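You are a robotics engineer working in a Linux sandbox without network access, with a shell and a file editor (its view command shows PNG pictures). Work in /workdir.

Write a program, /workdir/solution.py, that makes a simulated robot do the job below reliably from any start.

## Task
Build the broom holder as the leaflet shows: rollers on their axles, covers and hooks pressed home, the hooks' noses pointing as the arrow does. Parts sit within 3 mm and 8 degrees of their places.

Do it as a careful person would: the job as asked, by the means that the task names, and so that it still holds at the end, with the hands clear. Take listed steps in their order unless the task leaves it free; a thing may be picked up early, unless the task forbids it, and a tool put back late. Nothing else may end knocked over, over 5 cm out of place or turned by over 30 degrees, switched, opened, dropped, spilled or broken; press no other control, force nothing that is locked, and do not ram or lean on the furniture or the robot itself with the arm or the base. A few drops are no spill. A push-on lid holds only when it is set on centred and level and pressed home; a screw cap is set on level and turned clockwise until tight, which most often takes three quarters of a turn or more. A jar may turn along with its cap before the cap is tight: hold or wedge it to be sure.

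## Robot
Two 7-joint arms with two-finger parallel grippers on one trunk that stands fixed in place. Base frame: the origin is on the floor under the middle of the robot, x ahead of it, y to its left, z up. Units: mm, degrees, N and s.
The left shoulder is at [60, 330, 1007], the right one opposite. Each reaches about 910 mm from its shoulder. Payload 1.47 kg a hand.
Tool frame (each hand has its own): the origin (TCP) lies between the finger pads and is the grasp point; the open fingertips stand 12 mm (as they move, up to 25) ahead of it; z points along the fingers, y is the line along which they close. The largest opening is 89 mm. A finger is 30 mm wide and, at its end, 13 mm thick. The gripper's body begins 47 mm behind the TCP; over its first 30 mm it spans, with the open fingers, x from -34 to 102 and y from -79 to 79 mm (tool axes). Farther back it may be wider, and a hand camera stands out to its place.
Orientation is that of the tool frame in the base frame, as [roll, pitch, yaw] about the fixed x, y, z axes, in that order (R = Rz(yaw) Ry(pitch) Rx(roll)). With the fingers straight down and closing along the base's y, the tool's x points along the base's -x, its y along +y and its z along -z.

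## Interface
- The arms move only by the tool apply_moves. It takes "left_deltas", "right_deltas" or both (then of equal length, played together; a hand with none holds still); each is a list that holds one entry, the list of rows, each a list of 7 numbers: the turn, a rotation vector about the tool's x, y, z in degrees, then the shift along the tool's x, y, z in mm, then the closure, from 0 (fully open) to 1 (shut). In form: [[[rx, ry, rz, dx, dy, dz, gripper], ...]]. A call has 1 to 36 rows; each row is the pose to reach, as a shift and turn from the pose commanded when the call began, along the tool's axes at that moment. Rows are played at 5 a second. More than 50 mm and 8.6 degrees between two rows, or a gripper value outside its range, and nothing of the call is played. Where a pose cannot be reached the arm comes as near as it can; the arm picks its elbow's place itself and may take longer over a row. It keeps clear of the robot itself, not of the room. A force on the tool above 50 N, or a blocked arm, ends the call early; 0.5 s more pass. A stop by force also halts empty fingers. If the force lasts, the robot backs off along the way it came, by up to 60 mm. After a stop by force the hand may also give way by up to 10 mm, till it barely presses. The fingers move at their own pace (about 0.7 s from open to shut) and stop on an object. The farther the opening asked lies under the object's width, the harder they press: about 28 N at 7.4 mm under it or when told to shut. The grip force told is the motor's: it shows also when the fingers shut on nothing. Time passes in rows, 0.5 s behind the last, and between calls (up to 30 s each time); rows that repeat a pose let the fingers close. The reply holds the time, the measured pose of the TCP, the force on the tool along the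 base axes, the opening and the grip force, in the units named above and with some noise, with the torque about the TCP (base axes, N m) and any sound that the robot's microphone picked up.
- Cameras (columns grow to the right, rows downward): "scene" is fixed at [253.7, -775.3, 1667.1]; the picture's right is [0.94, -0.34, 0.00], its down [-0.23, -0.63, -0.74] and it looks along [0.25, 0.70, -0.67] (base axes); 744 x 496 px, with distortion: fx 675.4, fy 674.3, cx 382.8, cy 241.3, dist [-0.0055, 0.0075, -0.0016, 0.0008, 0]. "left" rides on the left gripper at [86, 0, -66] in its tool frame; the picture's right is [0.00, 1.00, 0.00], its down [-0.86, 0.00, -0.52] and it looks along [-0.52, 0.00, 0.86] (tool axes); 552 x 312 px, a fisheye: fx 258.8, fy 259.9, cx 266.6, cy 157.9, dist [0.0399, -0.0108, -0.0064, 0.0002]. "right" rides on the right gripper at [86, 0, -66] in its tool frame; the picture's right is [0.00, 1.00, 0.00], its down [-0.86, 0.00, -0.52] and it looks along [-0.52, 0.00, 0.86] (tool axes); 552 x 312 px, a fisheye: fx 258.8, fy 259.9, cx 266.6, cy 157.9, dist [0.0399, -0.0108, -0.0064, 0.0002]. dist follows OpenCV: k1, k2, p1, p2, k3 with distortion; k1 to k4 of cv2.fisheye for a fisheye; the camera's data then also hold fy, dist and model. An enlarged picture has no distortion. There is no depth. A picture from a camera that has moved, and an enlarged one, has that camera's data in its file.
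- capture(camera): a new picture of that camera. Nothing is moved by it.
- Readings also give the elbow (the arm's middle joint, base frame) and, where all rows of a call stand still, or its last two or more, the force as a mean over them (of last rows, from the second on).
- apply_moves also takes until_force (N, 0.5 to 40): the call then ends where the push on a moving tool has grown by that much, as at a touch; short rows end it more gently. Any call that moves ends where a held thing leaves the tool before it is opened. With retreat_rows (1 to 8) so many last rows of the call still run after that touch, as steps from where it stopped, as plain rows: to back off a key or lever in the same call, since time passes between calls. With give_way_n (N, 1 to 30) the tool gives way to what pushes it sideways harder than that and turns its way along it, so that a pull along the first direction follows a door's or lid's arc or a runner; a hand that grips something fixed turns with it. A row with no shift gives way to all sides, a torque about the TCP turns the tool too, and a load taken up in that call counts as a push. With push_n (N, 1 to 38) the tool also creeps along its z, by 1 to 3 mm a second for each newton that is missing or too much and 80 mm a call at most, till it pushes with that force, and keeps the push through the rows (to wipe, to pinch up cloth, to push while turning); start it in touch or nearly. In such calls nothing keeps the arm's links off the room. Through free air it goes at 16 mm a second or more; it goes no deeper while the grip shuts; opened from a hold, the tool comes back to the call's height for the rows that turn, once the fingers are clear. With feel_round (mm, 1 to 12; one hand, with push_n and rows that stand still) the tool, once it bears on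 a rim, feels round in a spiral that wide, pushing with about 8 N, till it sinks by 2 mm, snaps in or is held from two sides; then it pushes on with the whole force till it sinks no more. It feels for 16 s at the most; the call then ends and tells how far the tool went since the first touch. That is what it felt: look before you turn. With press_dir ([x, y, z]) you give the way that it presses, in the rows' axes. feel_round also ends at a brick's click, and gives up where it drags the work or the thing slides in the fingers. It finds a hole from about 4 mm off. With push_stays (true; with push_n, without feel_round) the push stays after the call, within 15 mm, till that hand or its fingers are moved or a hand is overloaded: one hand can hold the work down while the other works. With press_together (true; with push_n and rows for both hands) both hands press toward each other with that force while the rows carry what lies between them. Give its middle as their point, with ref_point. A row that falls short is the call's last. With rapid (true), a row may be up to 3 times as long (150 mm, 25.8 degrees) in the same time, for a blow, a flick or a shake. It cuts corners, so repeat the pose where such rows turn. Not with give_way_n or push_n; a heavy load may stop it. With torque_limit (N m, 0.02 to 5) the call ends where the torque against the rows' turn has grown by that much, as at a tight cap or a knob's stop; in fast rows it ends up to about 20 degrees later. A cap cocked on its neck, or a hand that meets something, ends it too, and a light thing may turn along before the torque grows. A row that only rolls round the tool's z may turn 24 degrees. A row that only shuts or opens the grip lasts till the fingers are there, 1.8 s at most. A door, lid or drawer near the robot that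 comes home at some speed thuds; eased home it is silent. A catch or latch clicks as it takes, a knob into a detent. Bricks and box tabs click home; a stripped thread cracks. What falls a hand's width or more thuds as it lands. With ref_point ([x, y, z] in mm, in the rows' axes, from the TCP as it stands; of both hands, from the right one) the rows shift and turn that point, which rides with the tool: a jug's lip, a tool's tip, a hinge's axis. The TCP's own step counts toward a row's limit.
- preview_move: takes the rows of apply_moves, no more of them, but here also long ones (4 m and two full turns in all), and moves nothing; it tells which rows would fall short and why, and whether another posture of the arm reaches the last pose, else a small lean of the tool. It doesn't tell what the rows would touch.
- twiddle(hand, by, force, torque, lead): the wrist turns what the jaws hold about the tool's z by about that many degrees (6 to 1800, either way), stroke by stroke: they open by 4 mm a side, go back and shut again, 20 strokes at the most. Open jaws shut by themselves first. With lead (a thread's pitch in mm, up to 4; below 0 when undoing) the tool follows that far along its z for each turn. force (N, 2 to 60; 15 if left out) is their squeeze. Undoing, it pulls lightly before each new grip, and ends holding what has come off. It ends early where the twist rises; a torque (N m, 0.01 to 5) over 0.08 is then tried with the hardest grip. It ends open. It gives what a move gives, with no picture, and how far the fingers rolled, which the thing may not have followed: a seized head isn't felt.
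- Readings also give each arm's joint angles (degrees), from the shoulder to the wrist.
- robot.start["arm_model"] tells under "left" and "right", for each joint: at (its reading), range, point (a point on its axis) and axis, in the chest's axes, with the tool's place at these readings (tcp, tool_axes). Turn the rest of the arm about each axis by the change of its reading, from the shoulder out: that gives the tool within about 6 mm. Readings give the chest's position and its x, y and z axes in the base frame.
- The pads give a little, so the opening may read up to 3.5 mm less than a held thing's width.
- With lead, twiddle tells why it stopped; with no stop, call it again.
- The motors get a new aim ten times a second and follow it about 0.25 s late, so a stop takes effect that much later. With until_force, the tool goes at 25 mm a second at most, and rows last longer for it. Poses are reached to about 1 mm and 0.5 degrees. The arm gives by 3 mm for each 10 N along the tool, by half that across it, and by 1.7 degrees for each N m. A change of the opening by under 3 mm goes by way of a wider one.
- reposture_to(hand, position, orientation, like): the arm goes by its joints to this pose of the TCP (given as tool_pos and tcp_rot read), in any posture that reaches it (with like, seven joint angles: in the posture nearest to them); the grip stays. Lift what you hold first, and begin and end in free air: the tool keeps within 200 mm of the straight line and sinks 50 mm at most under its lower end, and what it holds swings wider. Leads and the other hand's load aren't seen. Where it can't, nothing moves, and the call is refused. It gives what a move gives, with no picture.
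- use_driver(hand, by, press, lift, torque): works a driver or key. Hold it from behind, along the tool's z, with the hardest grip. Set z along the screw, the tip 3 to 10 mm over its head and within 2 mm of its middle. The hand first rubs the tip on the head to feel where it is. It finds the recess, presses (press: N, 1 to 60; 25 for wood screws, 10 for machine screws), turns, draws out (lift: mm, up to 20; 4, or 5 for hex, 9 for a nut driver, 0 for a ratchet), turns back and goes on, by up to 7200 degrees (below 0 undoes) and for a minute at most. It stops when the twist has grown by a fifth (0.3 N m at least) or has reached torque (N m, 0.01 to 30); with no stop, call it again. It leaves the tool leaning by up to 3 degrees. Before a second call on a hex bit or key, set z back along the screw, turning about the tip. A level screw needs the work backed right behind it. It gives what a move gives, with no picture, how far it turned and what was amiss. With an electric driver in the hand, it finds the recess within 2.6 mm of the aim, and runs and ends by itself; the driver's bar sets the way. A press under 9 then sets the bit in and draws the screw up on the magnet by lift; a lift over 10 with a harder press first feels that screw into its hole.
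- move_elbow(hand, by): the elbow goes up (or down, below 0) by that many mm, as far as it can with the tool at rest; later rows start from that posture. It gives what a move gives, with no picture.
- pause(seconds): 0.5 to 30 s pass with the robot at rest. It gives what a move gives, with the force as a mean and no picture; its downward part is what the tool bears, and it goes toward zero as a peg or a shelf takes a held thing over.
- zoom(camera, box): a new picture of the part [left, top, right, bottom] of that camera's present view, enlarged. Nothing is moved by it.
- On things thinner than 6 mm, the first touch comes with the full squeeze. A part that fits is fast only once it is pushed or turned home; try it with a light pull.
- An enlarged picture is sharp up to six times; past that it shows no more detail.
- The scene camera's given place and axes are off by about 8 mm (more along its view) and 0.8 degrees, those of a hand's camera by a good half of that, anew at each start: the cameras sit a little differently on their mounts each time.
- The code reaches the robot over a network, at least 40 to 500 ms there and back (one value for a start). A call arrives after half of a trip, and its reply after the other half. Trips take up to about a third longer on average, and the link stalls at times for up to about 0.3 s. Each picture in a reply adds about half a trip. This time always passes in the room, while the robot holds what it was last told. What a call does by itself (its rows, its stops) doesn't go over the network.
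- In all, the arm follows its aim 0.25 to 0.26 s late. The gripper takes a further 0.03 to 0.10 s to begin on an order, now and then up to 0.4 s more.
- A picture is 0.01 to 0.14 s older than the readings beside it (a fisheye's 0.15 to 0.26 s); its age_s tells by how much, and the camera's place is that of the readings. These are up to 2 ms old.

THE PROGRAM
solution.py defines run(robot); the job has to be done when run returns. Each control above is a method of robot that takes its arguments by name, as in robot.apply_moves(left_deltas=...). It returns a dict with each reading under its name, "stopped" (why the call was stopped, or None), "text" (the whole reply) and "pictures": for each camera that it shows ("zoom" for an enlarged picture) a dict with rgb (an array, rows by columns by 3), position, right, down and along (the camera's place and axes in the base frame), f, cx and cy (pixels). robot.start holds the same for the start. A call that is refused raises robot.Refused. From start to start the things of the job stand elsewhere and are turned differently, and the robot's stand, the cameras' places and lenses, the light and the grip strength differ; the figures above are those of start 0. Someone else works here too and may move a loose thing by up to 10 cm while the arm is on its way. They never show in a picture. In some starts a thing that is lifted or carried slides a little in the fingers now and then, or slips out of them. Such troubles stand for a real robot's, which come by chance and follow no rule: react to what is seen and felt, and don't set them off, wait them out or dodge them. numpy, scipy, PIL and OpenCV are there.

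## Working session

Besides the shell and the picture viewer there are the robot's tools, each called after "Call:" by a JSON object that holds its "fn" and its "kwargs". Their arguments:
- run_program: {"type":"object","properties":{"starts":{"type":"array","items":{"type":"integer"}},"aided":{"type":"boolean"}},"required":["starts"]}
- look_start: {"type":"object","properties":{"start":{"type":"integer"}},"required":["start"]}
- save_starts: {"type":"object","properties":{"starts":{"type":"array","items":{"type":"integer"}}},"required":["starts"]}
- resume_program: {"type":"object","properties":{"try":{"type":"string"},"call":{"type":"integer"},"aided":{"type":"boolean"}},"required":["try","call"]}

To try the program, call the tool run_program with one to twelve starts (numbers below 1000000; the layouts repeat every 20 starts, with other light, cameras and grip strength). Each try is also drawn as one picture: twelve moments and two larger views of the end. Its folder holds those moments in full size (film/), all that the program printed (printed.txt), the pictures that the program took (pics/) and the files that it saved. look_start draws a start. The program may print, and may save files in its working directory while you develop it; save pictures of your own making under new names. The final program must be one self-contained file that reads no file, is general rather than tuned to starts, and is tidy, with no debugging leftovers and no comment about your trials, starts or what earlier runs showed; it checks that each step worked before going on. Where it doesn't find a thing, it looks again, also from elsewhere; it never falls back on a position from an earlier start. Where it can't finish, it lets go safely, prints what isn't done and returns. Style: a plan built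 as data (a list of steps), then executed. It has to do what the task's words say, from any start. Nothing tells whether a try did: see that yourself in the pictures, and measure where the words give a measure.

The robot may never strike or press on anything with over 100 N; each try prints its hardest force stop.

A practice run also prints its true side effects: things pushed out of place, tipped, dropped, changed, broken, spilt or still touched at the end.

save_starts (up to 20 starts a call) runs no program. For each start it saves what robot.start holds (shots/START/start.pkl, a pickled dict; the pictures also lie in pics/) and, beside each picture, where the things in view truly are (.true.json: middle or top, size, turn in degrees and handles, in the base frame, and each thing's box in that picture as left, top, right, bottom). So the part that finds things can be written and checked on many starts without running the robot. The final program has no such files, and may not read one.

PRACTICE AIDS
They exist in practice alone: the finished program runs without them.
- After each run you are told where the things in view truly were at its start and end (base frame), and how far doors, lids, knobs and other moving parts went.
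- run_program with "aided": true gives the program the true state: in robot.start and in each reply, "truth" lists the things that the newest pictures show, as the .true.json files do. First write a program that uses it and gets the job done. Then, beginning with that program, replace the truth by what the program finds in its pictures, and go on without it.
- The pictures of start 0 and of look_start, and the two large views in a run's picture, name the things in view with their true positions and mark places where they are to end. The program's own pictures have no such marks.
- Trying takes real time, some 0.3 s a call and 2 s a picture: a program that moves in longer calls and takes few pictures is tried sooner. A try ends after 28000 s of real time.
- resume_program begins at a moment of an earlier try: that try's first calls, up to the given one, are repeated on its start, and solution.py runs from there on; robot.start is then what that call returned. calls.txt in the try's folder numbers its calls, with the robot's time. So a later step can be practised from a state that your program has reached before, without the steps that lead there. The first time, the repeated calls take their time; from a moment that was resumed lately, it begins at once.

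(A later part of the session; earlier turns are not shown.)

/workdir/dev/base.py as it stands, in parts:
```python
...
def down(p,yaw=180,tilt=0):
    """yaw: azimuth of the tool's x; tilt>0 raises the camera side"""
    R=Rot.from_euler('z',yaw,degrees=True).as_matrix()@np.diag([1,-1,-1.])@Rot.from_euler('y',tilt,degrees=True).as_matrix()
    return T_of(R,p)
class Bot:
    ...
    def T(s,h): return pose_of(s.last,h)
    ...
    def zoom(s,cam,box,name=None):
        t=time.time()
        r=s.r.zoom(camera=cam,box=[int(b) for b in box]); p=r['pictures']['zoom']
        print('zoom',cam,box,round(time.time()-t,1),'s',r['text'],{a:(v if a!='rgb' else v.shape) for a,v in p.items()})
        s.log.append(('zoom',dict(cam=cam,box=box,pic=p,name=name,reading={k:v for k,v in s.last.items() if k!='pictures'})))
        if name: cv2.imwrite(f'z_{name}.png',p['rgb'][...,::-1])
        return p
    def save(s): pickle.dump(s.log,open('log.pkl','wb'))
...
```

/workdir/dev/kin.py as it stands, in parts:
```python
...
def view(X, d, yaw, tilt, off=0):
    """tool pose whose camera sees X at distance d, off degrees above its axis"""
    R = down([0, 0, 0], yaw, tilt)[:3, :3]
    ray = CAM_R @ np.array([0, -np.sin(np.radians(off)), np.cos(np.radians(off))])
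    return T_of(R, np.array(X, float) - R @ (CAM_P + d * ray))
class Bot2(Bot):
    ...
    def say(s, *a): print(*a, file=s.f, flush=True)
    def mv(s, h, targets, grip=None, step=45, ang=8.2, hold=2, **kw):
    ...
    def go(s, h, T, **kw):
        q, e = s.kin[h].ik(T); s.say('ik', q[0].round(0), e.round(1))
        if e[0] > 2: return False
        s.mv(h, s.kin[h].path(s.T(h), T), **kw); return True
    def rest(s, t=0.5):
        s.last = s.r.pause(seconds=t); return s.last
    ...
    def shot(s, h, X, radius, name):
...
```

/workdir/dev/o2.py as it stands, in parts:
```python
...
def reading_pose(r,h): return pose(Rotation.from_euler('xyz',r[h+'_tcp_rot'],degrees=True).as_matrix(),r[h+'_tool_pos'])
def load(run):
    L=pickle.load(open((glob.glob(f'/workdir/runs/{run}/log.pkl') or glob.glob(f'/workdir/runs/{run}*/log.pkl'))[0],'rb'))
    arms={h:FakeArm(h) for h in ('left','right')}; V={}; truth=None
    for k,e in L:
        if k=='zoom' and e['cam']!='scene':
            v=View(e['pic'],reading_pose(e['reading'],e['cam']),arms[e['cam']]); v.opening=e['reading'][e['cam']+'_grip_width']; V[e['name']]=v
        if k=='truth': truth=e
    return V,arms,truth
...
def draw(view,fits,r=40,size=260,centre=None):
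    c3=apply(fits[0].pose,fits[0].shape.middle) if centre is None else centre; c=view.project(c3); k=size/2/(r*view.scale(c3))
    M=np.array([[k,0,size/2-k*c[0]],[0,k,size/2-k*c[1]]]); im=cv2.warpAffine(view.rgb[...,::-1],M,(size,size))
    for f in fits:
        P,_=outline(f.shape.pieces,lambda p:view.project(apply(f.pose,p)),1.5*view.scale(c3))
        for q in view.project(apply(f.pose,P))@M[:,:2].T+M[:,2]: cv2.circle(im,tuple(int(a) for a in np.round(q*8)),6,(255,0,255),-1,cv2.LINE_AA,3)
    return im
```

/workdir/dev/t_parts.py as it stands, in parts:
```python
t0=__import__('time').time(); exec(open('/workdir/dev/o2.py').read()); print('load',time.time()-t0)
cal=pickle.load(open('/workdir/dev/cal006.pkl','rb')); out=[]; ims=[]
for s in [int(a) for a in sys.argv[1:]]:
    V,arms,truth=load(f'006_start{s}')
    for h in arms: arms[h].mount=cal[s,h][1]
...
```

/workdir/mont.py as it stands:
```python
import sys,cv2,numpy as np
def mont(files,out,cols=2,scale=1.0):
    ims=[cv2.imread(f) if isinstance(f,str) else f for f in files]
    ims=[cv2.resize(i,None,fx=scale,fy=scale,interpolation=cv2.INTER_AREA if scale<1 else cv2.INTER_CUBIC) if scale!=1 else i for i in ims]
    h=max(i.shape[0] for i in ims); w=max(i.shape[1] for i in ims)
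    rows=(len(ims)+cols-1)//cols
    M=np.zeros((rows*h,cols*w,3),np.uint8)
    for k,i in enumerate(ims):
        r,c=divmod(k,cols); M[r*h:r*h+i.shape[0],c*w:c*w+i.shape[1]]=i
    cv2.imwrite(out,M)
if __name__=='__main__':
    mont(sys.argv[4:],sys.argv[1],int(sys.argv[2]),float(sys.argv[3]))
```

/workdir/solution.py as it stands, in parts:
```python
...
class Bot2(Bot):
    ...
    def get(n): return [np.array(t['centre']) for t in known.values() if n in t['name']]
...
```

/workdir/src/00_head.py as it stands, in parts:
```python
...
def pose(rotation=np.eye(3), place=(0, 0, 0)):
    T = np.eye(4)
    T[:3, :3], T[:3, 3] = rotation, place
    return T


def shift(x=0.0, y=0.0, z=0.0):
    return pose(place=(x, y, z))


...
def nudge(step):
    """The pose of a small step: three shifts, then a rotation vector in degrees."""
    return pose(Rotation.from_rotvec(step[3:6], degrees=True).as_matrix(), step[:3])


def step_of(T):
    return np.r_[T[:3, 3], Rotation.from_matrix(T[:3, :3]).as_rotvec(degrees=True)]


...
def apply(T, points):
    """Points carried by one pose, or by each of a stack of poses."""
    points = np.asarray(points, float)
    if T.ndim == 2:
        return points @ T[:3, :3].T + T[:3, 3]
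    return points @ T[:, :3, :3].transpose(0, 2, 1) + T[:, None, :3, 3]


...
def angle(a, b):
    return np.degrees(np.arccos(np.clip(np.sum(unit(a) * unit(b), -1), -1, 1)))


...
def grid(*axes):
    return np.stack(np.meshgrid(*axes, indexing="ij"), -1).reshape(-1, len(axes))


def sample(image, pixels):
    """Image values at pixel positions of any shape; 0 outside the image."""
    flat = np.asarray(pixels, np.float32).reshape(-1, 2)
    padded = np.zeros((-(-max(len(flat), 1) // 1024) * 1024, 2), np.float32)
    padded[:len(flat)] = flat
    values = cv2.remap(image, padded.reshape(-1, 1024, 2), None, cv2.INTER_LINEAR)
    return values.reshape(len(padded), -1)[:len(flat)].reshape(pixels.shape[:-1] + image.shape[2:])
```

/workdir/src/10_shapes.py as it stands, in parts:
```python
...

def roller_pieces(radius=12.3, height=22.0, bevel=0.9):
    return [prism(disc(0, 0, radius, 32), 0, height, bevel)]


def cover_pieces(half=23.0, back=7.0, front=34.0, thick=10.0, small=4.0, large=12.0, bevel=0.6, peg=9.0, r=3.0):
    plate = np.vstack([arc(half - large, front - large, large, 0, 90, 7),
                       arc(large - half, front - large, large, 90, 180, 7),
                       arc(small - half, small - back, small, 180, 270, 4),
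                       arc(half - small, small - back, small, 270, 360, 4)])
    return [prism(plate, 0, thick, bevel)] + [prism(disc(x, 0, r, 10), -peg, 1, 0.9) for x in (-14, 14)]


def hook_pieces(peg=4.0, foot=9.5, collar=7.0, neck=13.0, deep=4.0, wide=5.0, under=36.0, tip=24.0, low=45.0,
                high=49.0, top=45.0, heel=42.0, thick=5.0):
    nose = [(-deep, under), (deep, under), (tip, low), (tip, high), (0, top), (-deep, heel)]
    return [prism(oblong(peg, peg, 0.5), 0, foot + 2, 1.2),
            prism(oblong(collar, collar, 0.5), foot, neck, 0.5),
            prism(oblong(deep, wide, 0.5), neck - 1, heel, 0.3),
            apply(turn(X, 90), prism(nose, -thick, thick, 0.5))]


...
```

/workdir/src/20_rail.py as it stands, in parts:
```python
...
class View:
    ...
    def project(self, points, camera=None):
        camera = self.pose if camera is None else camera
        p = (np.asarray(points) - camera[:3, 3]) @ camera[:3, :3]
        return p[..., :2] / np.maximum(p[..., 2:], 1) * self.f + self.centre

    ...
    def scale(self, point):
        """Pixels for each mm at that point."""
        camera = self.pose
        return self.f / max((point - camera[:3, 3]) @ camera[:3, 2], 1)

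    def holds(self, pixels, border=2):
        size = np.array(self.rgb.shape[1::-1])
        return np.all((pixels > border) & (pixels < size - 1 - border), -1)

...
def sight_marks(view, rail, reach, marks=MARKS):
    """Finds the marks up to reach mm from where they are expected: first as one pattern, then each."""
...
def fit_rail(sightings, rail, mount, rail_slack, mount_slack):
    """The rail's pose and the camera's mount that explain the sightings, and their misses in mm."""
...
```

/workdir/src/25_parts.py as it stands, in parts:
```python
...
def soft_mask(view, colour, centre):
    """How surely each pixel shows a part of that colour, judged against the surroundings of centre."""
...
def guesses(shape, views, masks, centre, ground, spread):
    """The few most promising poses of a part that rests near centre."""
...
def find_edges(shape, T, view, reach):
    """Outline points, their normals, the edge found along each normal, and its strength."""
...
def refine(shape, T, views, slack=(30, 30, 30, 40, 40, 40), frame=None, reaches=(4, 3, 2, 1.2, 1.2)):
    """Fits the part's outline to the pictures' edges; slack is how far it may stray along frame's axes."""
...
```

View /tmp/a.png

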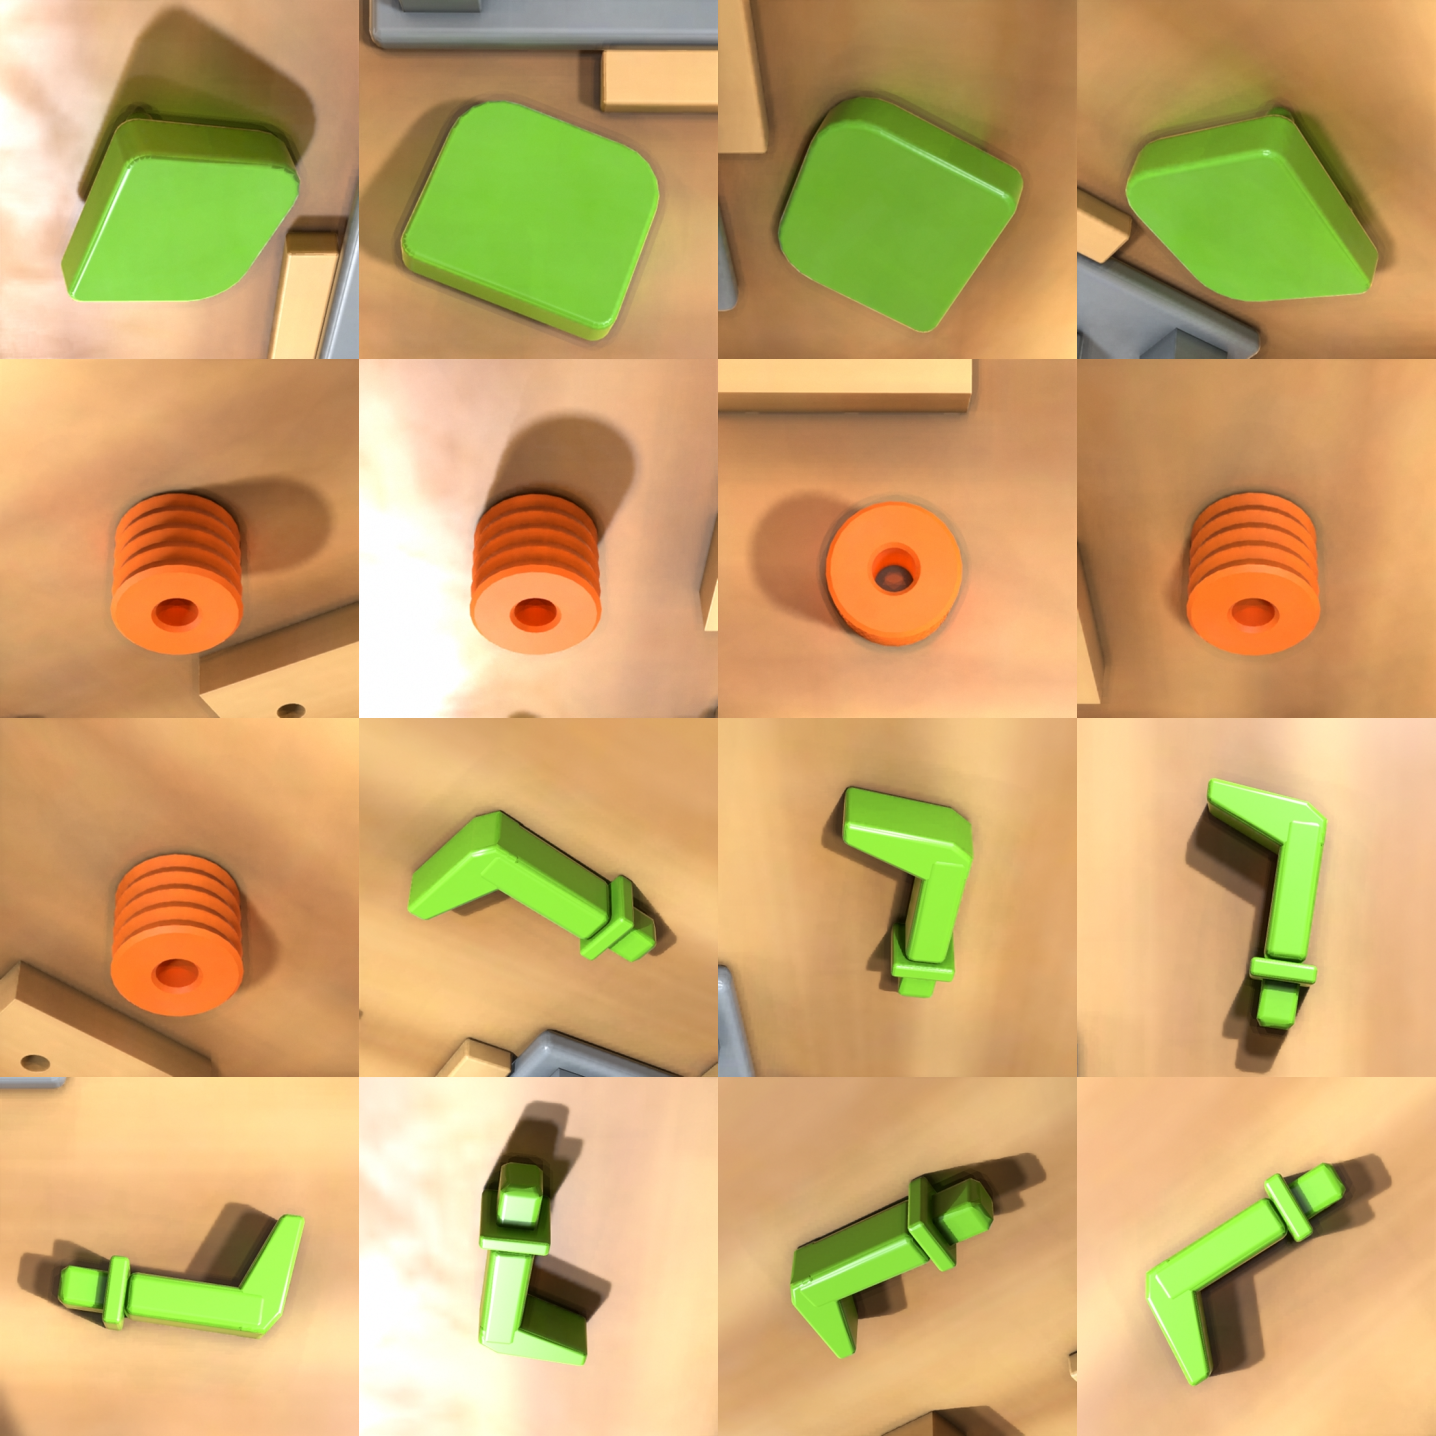

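```bash
cd /workdir; cat > dev/t_shape.py <<'E'
exec(open('/workdir/dev/o2.py').read())
import inspect
V,arms,truth=load('005_start10')
rail0=shift(590,-30,762)
for h in arms:
    vs=[v for k,v in V.items() if k.startswith(h+'_rail')]; rail=rail0
    S=[]
    for i,v in enumerate(vs):
        S+=sight_marks(v,rail,16 if i==0 else 8 if i<7 else 4)
        rail,arms[h].mount,miss=fit_rail(S,rail0,CAMERA_MOUNT,[30,30,30,.1,.1,10],[4,4,4,.4,.4,.4])
    S=sum([sight_marks(v,rail,2) for v in vs],[])
    rail,arms[h].mount,miss=fit_rail(S,rail0,CAMERA_MOUNT,[30,30,30,.1,.1,10],[4,4,4,.4,.4,.4])
    print(h,len(S),step_of(rail),step_of(inv(CAMERA_MOUNT)@arms[h].mount),np.percentile(miss,[50,90,100]))
class Lite:
    def __init__(s,shape,pieces): s.pieces=pieces; s.colour=shape.colour; s.middle=shape.middle
def fit_shape(shape,fn,vs,T,free,fixed={}):
    P={k:p.default for k,p in inspect.signature(fn).parameters.items()}; P.update(fixed)
    p0=np.array([P[k] for k in free]); x=np.zeros(6+len(free))
    def mk(x): return Lite(shape,fn(**{**P,**dict(zip(free,p0+x[6:]))}))
    from scipy.spatial import cKDTree
    for reach in (3,3,2,2,1.2,1.2,1,1):
        sh=mk(x); Tx=T@nudge(x)
        found=[find_edges(sh,Tx,v,reach) for v in vs]
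        # each outline point as a mix of two vertices of the pieces
        VV=np.vstack(sh.pieces); idx=[]
        off=np.cumsum([0]+[len(p) for p in sh.pieces])
        pairs=np.array([(i,j) for a,b in zip(off,off[1:]) for i in range(a,b) for j in range(i+1,b)])
        A,B=VV[pairs[:,0]],VV[pairs[:,1]]
        for f in found:
            d=B-A; u=np.clip(np.einsum('npk,pk->np',f[0][:,None]-A,d)/(np.sum(d*d,1)+1e-9),0,1)
            e=np.linalg.norm(A+u[...,None]*d-f[0][:,None],axis=2); k=e.argmin(1); idx.append((pairs[k],u[np.arange(len(k)),k][:,None]))
        def res(x):
            W=np.vstack(mk(x).pieces); Tx=T@nudge(x); r=[]
            for v,f,(pr,u) in zip(vs,found,idx):
                pts=W[pr[:,0]]*(1-u)+W[pr[:,1]]*u
                r.append(np.sum((v.project(apply(Tx,pts))-f[2])*f[1],1)/v.scale(T[:3,3])*f[3])
            return np.r_[np.concatenate(r)/0.2,x[6:]/3,x[:6]/30]
        o=least_squares(res,x,loss='soft_l1',diff_step=None); x=o.x
    print(shape.name,{k:round(float(a),2) for k,a in zip(free,p0+x[6:])},'rms',np.median(np.abs(o.fun))*0.2)
    Tx=T@nudge(x); print(step_of(Tx),'tilt',angle(Tx[:3,2],Z),'low',apply(Tx,np.vstack(mk(x).pieces))[:,2].min())
    return Fit(mk(x),Tx,0,0)
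ims=[]
for shape,fn,pre,c,free in [(ROLLER,roller_pieces,'rol',[515,181,773],['radius','height','bevel']),(COVER,cover_pieces,'cov',[512,74,772],['half','back','front','thick','small','large','bevel']),(HOOK,hook_pieces,'hook',[510,-194,769],['peg','foot','collar','neck','deep','wide','under','tip','low','high','top','heel','thick'])]:
    vs=[v for k,v in V.items() if k.startswith(pre)]; c=np.array(c,float)
    masks=[soft_mask(v,shape.colour,c) for v in vs]
    G=guesses(shape,vs,masks,c,762,5)
    fits=sorted([refine(shape,T,vs) for T in G],key=lambda f:-f.support); print([(round(f.support,2),round(angle(f.pose[:3,2],Z))) for f in fits])
    f=[f for f in fits if shape is not COVER or f.pose[2,2]>0][0]
    f=fit_shape(shape,fn,vs,f.pose,free)
    ims+=[draw(v,[f],r=32,size=400) for v in vs[:4]]
mont(ims,'/tmp/a.png',4)
E
python dev/t_shape.py
```

```text
left 80 [589.95 -30.26 761.9    0.03   0.03  -0.03] [ 0.5  -6.02 -0.27  0.13  0.06 -0.17] [0.18 0.3  0.64]
right 79 [589.99 -30.34 761.92   0.08   0.02  -0.2 ] [-0.87  0.12 -3.66  0.07  0.1   0.24] [0.25 0.61 1.77]
[(np.float64(0.53), 171), (np.float64(0.53), 9), (np.float64(0.35), 84)]
roller {'radius': 13.43, 'height': 21.78, 'bevel': 0.74} rms 0.08350042600972629
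[515.04 180.96 783.86 -69.36 165.97   0.65] tilt 179.5678321284889 low 761.9795483480996
[(np.float64(0.81), 18), (np.float64(0.8), 161)]
cover {'half': 22.95, 'back': 9.87, 'front': 31.29, 'thick': 10.13, 'small': 4.08, 'large': 11.68, 'bevel': 1.45} rms 0.09759264024500107
[ 501.95   77.92  771.1   -10.92   16.42 -109.9 ] tilt 16.800719653621467 low 761.845132788795
[(np.float64(0.67), 92)]
hook {'peg': 3.86, 'foot': 10.13, 'collar': 6.89, 'neck': 13.79, 'deep': 4.27, 'wide': 5.72, 'under': 37.08, 'tip': 20.71, 'low': 44.26, 'high': 48.5, 'top': 46.32, 'heel': 44.2, 'thick': 6.07} rms 0.1363585128948138
[ 506.62 -169.07  770.03   92.06   -7.91   -5.48] tilt 92.35343272876815 low 762.0673814384355
```

View /tmp/a.png

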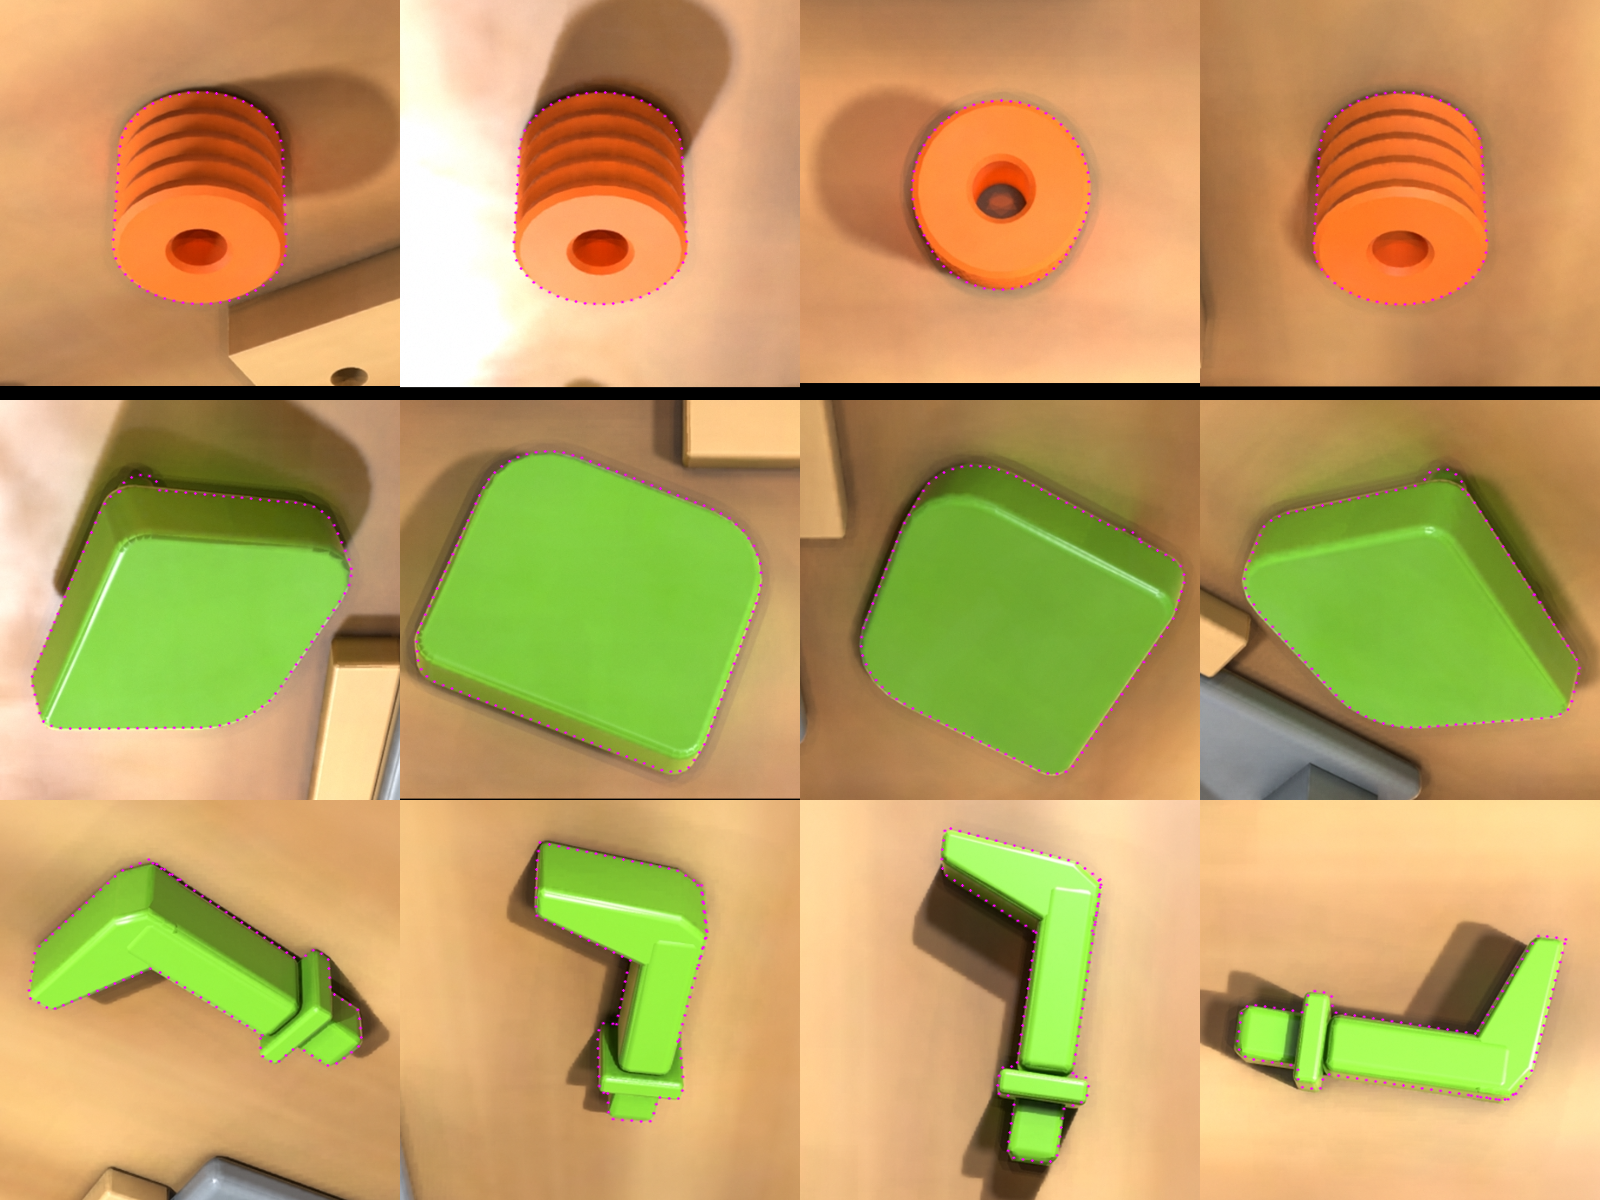

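```bash
cd /workdir; python - <<'E'
import re
s=open('src/10_shapes.py').read()
s=s.replace("radius=12.3, height=22.0, bevel=0.9","radius=13.45, height=21.9, bevel=0.8")
s=s.replace("half=23.0, back=7.0, front=34.0, thick=10.0, small=4.0, large=12.0, bevel=0.6","half=23.0, back=9.0, front=32.0, thick=10.1, small=4.0, large=11.8, bevel=1.3")
s=s.replace("""peg=4.0, foot=9.5, collar=7.0, neck=13.0, deep=4.0, wide=5.0, under=36.0, tip=24.0, low=45.0,
                high=49.0, top=45.0, heel=42.0, thick=5.0""","""peg=3.9, foot=10.1, collar=6.9, neck=13.8, deep=4.3, wide=5.8, under=37.1, tip=20.8, low=44.3,
                high=48.6, top=46.3, heel=44.2, thick=6.0""")
open('src/10_shapes.py','w').write(s)
E
grep '^move' runs/006_start0/log.txt | cut -c1-230 | head -14
cat > /tmp/v2.py <<'E'
exec(open('/workdir/dev/o2.py').read())
cal=pickle.load(open('/workdir/dev/cal006.pkl','rb'))
ims=[]
for s in (3,6,12):
    V,arms,truth=load(f'006_start{s}')
    for h in arms: arms[h].mount=cal[s,h][1]
    rail=cal[s,'left'][0]
    xs=np.arange(200,-200,-0.6); ys=np.arange(460,-460,-0.6)
    P=apply(rail,grid(xs,ys,[14]))
    best=np.full(len(P),-1.); img=np.zeros((len(P),3),np.uint8)
    for k,v in V.items():
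        if 'survey' not in k and 'rail' not in k: continue
        px=v.project(P); c=sample(v.rgb,px); d=P-v.pose[:3,3]; r=np.linalg.norm(d,axis=1)
        q=v.f/r*(-d[:,2]/r)**2*v.holds(px)*(c.max(1)>45)*((d@v.pose[:3,2])>0)
        m=q>best; best[m]=q[m]; img[m]=c[m]
    im=img.reshape(len(xs),len(ys),3)[...,::-1].copy()
    for y in range(-450,451,50): cv2.line(im,(int((460-y)/0.6),0),(int((460-y)/0.6),12),(0,255,255),1); cv2.putText(im,str(y),(int((460-y)/0.6)-12,25),0,0.4,(0,255,255),1)
    for x in range(-150,200,50): cv2.line(im,(0,int((200-x)/0.6)),(12,int((200-x)/0.6)),(0,255,255),1); cv2.putText(im,str(x),(14,int((200-x)/0.6)+4),0,0.4,(0,255,255),1)
    ims.append(im)
mont(ims[:2],'/tmp/a.png',1)
E
python /tmp/v2.py
```

```text
move left 29 {} t 6.5 stop None p [379.8, 429.9, 998.3] err [-0.8  0.1  1.5] [ 0.1  0.  -0.2] F [0.2, 0.2, -1.0] w 88.7 0.0 q [-15.4, -43.9, -5.2, 154.5, 3.9, 50.5, -21.5] []
move right 29 {} t 12.9 stop None p [380.3, -428.5, 1000.3] err [ 0.4 -1.5 -0.2] [ 0.3  0.  -0. ] F [-0.9, 0.3, -0.9] w 88.8 0.0 q [11.0, -49.3, -27.5, 153.4, -20.5, 53.6, -1.9] []
move left 8 {} t 15.2 stop None p [561.4, 329.7, 1010.1] err [ 1.5  0.3 -0.2] [-0.2 -0.1  0.1] F [0.2, 0.3, -0.2] w 88.7 0.1 q [-9.8, -14.3, 9.6, 136.9, 5.4, 26.4, -4.1] []
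move left 9 {} t 18.0 stop None p [530.5, 119.3, 992.9] err [ 0.1  0.7 -1. ] [0.2 0.  0.1] F [0.4, -0.1, 0.5] w 88.7 0.1 q [-32.9, -21.9, 58.2, 143.2, -16.9, 8.7, 45.9] []
move left 12 {} t 21.3 stop None p [379.1, 428.1, 1001.2] err [-0.4  1.9 -1.4] [ 0.   0.2 -0. ] F [-0.3, -0.9, -0.2] w 88.7 0.0 q [-6.0, -45.4, -13.1, 154.3, -4.5, 51.0, -14.6] []
move right 8 {} t 23.6 stop None p [561.2, -329.9, 1008.6] err [ 0.5 -0.1  0.9] [-0.3 -0.   0.1] F [-0.5, 1.0, 0.0] w 88.8 0.0 q [24.4, -15.2, -23.9, 136.9, -13.7, 26.6, 10.2] []
move right 9 {} t 26.4 stop None p [531.1, -121.1, 993.1] err [ 0.6  1.1 -0.8] [ 0.1  0.1 -0. ] F [-0.1, -0.5, 0.2] w 88.8 0.0 q [9.0, -11.3, 15.4, 139.2, -56.7, 17.4, 75.0] []
move right 12 {} t 29.7 stop None p [378.7, -430.2, 1000.6] err [-1.   0.2 -1. ] [-0.1 -0.1 -0.3] F [0.6, -1.3, -0.5] w 88.8 0.0 q [17.6, -52.4, -32.5, 152.9, -27.3, 56.4, 3.3] []
move left 19 {} t 34.2 stop None p [640.2, 80.7, 926.2] err [-2.1 -0.2  0. ] [-0.2  0.1  0. ] F [0.2, -0.3, 0.9] w 88.7 0.1 q [20.6, 28.4, -7.9, 90.5, 38.9, 60.0, -95.8] []
move left 14 {} t 37.8 stop None p [643.0, 49.1, 966.3] err [-1.  -0.7  0.8] [ 0.1 -0.  -0.1] F [-0.7, -0.2, 0.6] w 88.7 0.0 q [45.4, 29.8, -26.4, 82.6, 15.9, 61.0, -13.3] []
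move left 11 {} t 40.8 stop None p [533.6, 27.8, 859.1] err [-1.   0.9  2.4] [ 0.2  0.3 -0.1] F [0.7, -0.2, -0.4] w 88.7 0.0 q [69.1, 31.5, -28.9, 142.8, 17.4, -46.6, 13.1] []
move left 19 {} t 45.4 stop None p [589.2, 19.6, 922.3] err [ 0.6 -0.3 -0.5] [ 0.1 -0.4  0.2] F [0.4, -0.1, -0.2] w 88.7 0.1 q [95.0, 66.8, -82.9, 91.5, 36.9, 63.1, 60.4] []
move left 23 {} t 50.9 stop None p [589.2, 82.0, 860.6] err [ 0.1 -0.9 -1.3] [ 0.2 -0.1  0.4] F [0.1, 0.0, -0.1] w 88.7 0.0 q [58.8, 21.2, -37.1, 123.2, 101.3, 27.7, -112.9] []
move left 18 {} t 55.3 stop None p [581.7, 57.8, 936.8] err [ 0.3  0.9 -0.6] [-0.3 -0.3 -0.1] F [-0.3, 0.2, 0.8] w 88.7 0.1 q [102.9, 49.7, -81.7, 112.3, 38.5, 41.4, 29.1] []
```

View /tmp/a.png

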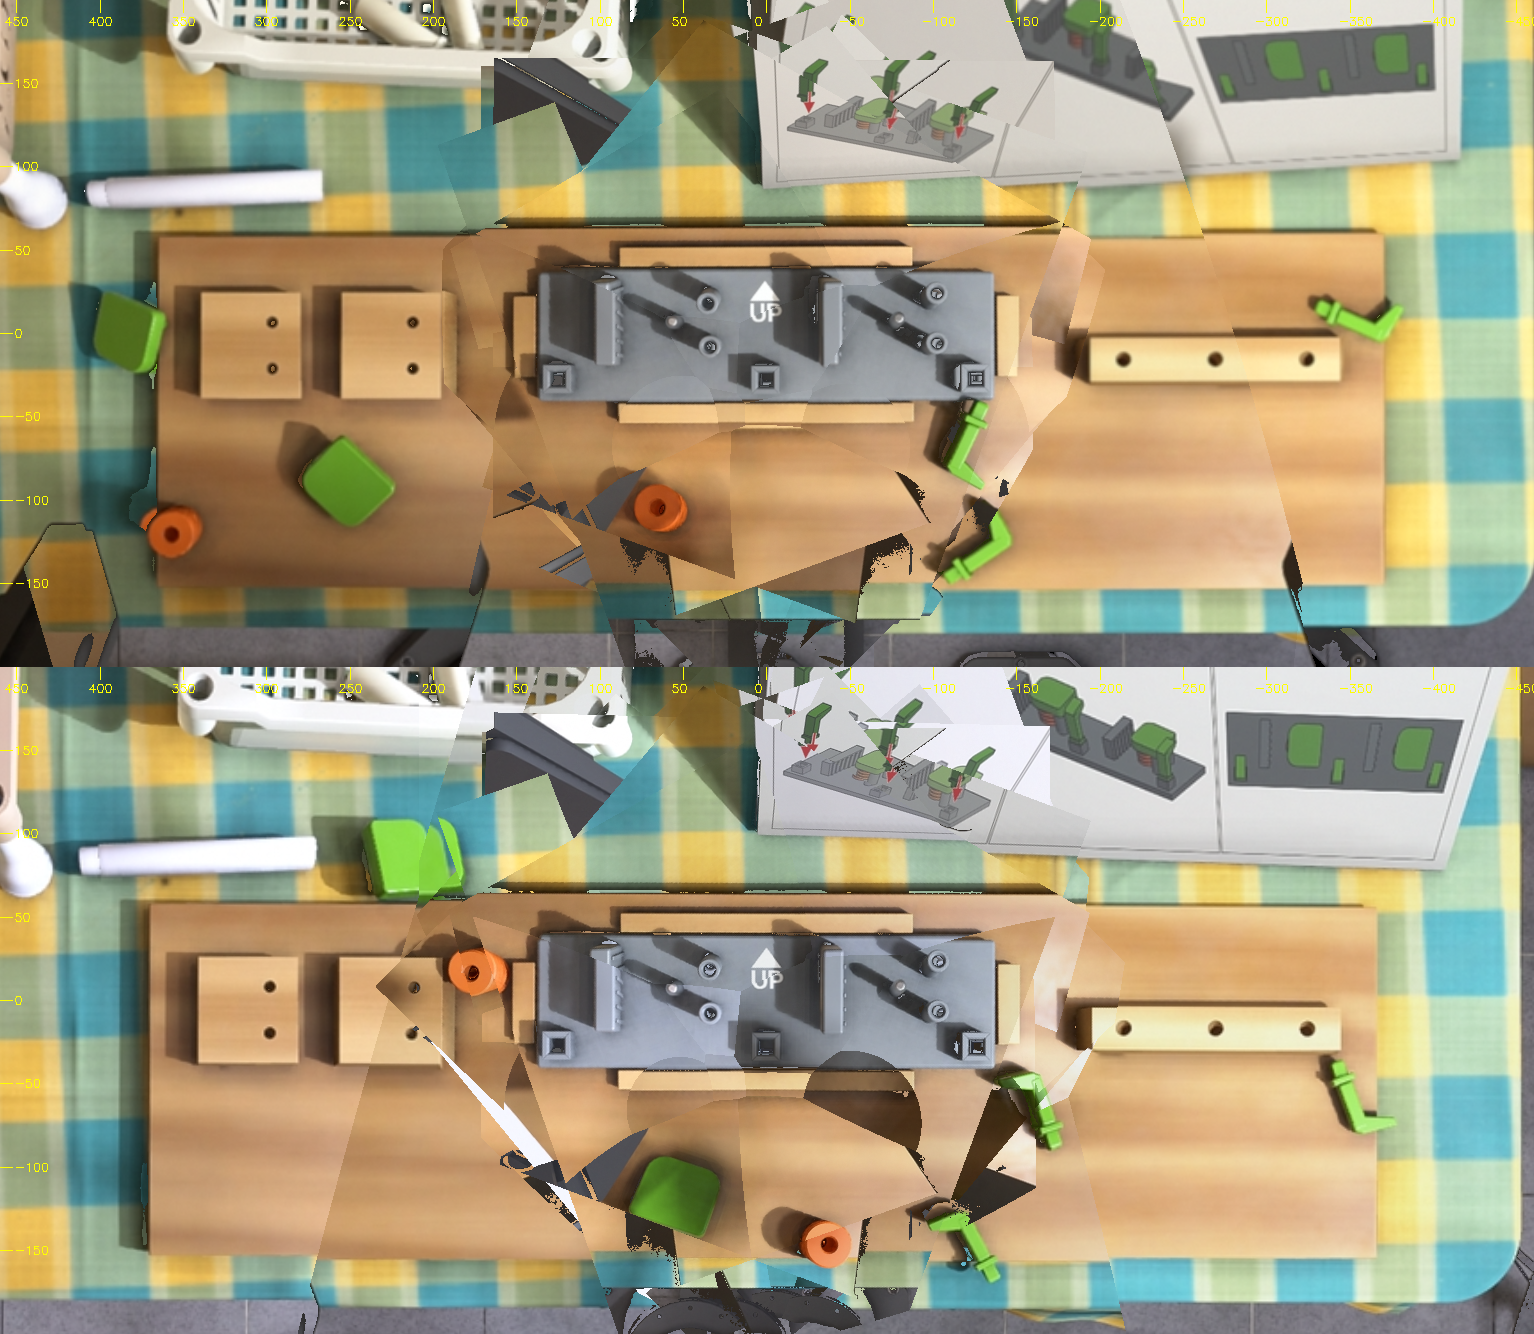

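```bash
cd /workdir; cat > dev/e4.py <<'E'
def run(robot):
    b=Bot2(robot)
    G=down([520,-60,930],0,0)
    b.go('left',down([380,430,1000],0,20))
    b.go('right',G)
    def own(name):
        for k,box in enumerate(([130,0,410,312],)):
            r=robot.zoom(camera='right',box=box); z=r['pictures']['zoom']
            b.log.append(('zoom',dict(cam='right',box=box,pic=z,name=name,reading={k:v for k,v in b.last.items() if k!='pictures'})))
    X=G[:3,3]+[0,0,50]
    b.go('left',view(X,300,-90,100,0))
    k=0
    for yaw in (0,90,-90):
        G=down([520,-60,930],yaw,0); b.go('right',G)
        for c in ((0,0.45,0.85,1) if yaw==90 else (0,0.85)):
            b.mv('right',G,grip=c,hold=5); b.shot('left',X+[0,0,20],170,f'side{k}'); 
            if c>0.4: b.shot('left',G[:3,3],60,f'near{k}')
            if yaw==90: own(f'own{k}')
            k+=1
    b.go('left',down([380,430,1000],0,20))
    # small corrections
    G=down([490,-120,830],0,0); b.go('right',G,grip=1)
    for i in range(3): b.mv('right',G)
    for c in (1,0.85,0.5,0):
        G=down([490,-120,795],0,0); b.mv('right',G,grip=c,hold=4)
        G2=G.copy(); G2[2,3]=768; r=b.mv('right',G2,step=2,hold=0,until_force=4); b.say(r['text']); b.rest(1); b.say(b.last['right_tool_pos'],b.last['right_force'],b.last.get('right_mean force'))
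        b.mv('right',G)
    b.go('right',down([380,-430,1000],0,20))
    b.save()
E
cat dev/base.py dev/kin.py dev/e4.py > solution.py
```

```text
(no output)
```

Call:
{"fn": "run_program", "kwargs": {"starts": [4]}}

```text
start 4: the program ran to its end; ended at 102 s after 53 calls; force stops 0; side effects: none; picture: runs/007_start4/film.png
truly, at the start (base frame, mm): orange roller middle [560.0, 335.0, 773.0], turned -158.0 degrees; orange roller middle [559.0, -2.0, 773.0], turned 39.0 degrees; green roller cover middle [683.0, 253.0, 773.0], turned -94.0 degrees; green roller cover middle [525.0, 107.0, 768.0], turned 90.0 degrees; green hook middle [584.0, -361.0, 769.0], turned -43.0 degrees; green hook middle [672.0, -335.0, 769.0], turned 146.0 degrees; green hook middle [526.0, -105.0, 769.0], turned 64.0 degrees; holder kit board middle [595.0, -30.0, 763.0], turned -90.0 degrees; white post middle [735.0, 310.0, 759.0], turned -178.0 degrees; holder rail middle [640.0, -30.0, 778.0], turned -90.0 degrees; bell foot middle [732.0, 421.0, 781.0], turned -91.0 degrees
truly, at the end (base frame, mm): orange roller middle [560.0, 335.0, 773.0], turned -158.0 degrees; orange roller middle [559.0, -2.0, 773.0], turned 39.0 degrees; green roller cover middle [683.0, 253.0, 773.0], turned -94.0 degrees; green roller cover middle [525.0, 107.0, 768.0], turned 90.0 degrees; green hook middle [584.0, -361.0, 769.0], turned -43.0 degrees; green hook middle [672.0, -335.0, 769.0], turned 146.0 degrees; green hook middle [526.0, -105.0, 769.0], turned 65.0 degrees; bell foot middle [732.0, 421.0, 781.0], turned -91.0 degrees; white post middle [735.0, 310.0, 759.0], turned -178.0 degrees
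```

```bash
cd /workdir; grep -v '^ik\|^zoom' runs/007_start4/log.txt | cut -c1-250 | tail -75 | grep -v '^left\|chest' | cut -c1-220; cat > /tmp/v3.py <<'E'
exec(open('/workdir/dev/o2.py').read())
L=pickle.load(open('/workdir/runs/007_start4/log.pkl','rb'))
V,arms,truth=load('007_start4')
G={e['name']:reading_pose(e['reading'],'right') for k,e in L if k=='zoom'}
ims=[]
for k,ax in (('side0',0),('side1',0),('side2',1),('side3',1),('side4',1),('side7',1)):
    v=V[k]; s=0.5
    us=np.arange(-125,125,s); zs=np.arange(-200,40,s)
    P=grid(zs,us); Q=np.zeros((len(P),3)); Q[:,2]=P[:,0]; Q[:,ax]=P[:,1]
    im=sample(v.rgb,v.project(apply(G[k],Q))).reshape(len(zs),len(us),3)[...,::-1]
    im=(255*(im/255.)**0.6).astype(np.uint8).copy()
    for u in range(-120,121,20):
        for z in range(-200,41,20): cv2.circle(im,(int((u+125)/s),int((z+200)/s)),2 if u*z else 3,(0,255,255) if u*z else (0,0,255),-1)
    ims.append(im)
mont(ims,'/tmp/a.png',3)
E
python /tmp/v3.py
```

```text
move right 14 {'until_force': 4} t 79.8 stop stopped in row 7 (right hand): the force on the tool changed by as much as was asked; the commanded pose now lies on the row's line, as far along as the tool got p [489.7, -12
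clock: 79.8
right_tool_pos: [489.7, -120.2, 787.3]
right_tcp_rot: [-179.9, 0.2, -0.1]
right_force: [-0.2, -0.1, 0.5]
right_torque: [0.0, -0.01, 0.03]
right_grip_width: 14.0
right_gripper_force: 0.0
right_joint angles: [43.4, 19.1, -17.4, 126.3, 9.8, 35.9, 19.1]
right_elbow: [177.0, -243.7, 1265.8]
right joints allow a turn about the tool's z of: [190.0, -240.0]
stopped in row 7 (right hand): the force on the tool changed by as much as was asked; the commanded pose now lies on the row's line, as far along as the tool got
[489.7, -120.2, 787.3] [-0.6, 0.0, 0.3] [0.29, -0.06, 0.12]
move right 3 {} t 82.9 stop None p [490.3, -119.6, 794.9] err [ 0.3 -0.4  0.1] [ 0.   0.3 -0.4] F [0.2, 0.0, -0.1] w 14.0 0.1 q [43.7, 18.0, -17.7, 126.4, 8.8, 36.4, 19.4] []
move right 5 {} t 84.6 stop None p [490.3, -119.7, 794.9] err [ 0.3 -0.3  0.1] [ 0.1 -0.2  0.1] F [-0.5, -0.1, 1.0] w 44.6 0.0 q [43.5, 18.2, -17.6, 126.0, 9.3, 37.0, 19.4] []
move right 14 {'until_force': 4} t 86.8 stop stopped in row 7 (right hand): the force on the tool changed by as much as was asked; the commanded pose now lies on the row's line, as far along as the tool got p [490.6, -12
clock: 86.8
right_tool_pos: [490.6, -120.7, 785.6]
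right_tcp_rot: [180.0, 0.2, -0.1]
right_force: [-0.4, 1.3, 0.6]
right_torque: [0.01, -0.03, -0.01]
right_grip_width: 44.6
right_gripper_force: 0.0
right_joint angles: [43.1, 19.4, -17.2, 126.2, 9.9, 35.7, 18.9]
right_elbow: [175.4, -242.0, 1269.3]
right joints allow a turn about the tool's z of: [190.0, -240.0]
stopped in row 7 (right hand): the force on the tool changed by as much as was asked; the commanded pose now lies on the row's line, as far along as the tool got
[490.5, -120.7, 785.6] [-0.2, -0.6, 1.0] [0.05, 0.01, 0.11]
move right 3 {} t 90.0 stop None p [488.2, -119.9, 794.6] err [-1.8 -0.1  0.4] [-0.5  0.2  0.1] F [-0.7, -0.2, 0.1] w 44.6 0.1 q [44.1, 17.9, -17.8, 126.5, 8.1, 36.7, 20.7] []
move right 5 {} t 91.7 stop None p [490.5, -120.0, 794.7] err [0.5 0.  0.3] [0.2 0.  0.1] F [0.7, -0.1, 0.4] w 88.7 0.2 q [43.3, 18.1, -17.4, 126.3, 9.2, 36.6, 19.3] []
move right 14 {'until_force': 4} t 95.0 stop stopped in row 12 (right hand): the force on the tool changed by as much as was asked; the commanded pose now lies on the row's line, as far along as the tool got p [490.6, -1
clock: 95.0
right_tool_pos: [490.6, -120.3, 774.3]
right_tcp_rot: [-179.9, 0.0, -0.1]
right_force: [0.2, 1.1, 1.8]
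right_torque: [-0.04, 0.01, 0.01]
right_grip_width: 88.7
right_gripper_force: 0.1
right_joint angles: [42.5, 20.8, -16.4, 126.5, 10.6, 33.8, 18.4]
right_elbow: [180.6, -239.1, 1263.1]
right joints allow a turn about the tool's z of: [190.0, -240.0]
stopped in row 12 (right hand): the force on the tool changed by as much as was asked; the commanded pose now lies on the row's line, as far along as the tool got
[489.5, -120.3, 774.5] [0.0, 0.8, -0.2] [-0.08, -0.13, 0.11]
move right 3 {} t 98.2 stop None p [490.9, -119.6, 794.5] err [ 0.9 -0.4  0.5] [-0.3 -0.1 -0.4] F [0.0, -0.1, -0.3] w 88.7 0.1 q [43.2, 18.3, -17.2, 125.8, 8.5, 37.1, 19.5] []
move right 14 {} t 101.9 stop None p [378.4, -428.0, 1001.8] err [-0.9 -2.  -2.2] [ 0.1  0.1 -0. ] F [-0.7, -0.2, 0.3] w 88.7 0.1 q [18.1, -53.0, -32.5, 153.0, -27.6, 56.6, 4.2] []
```

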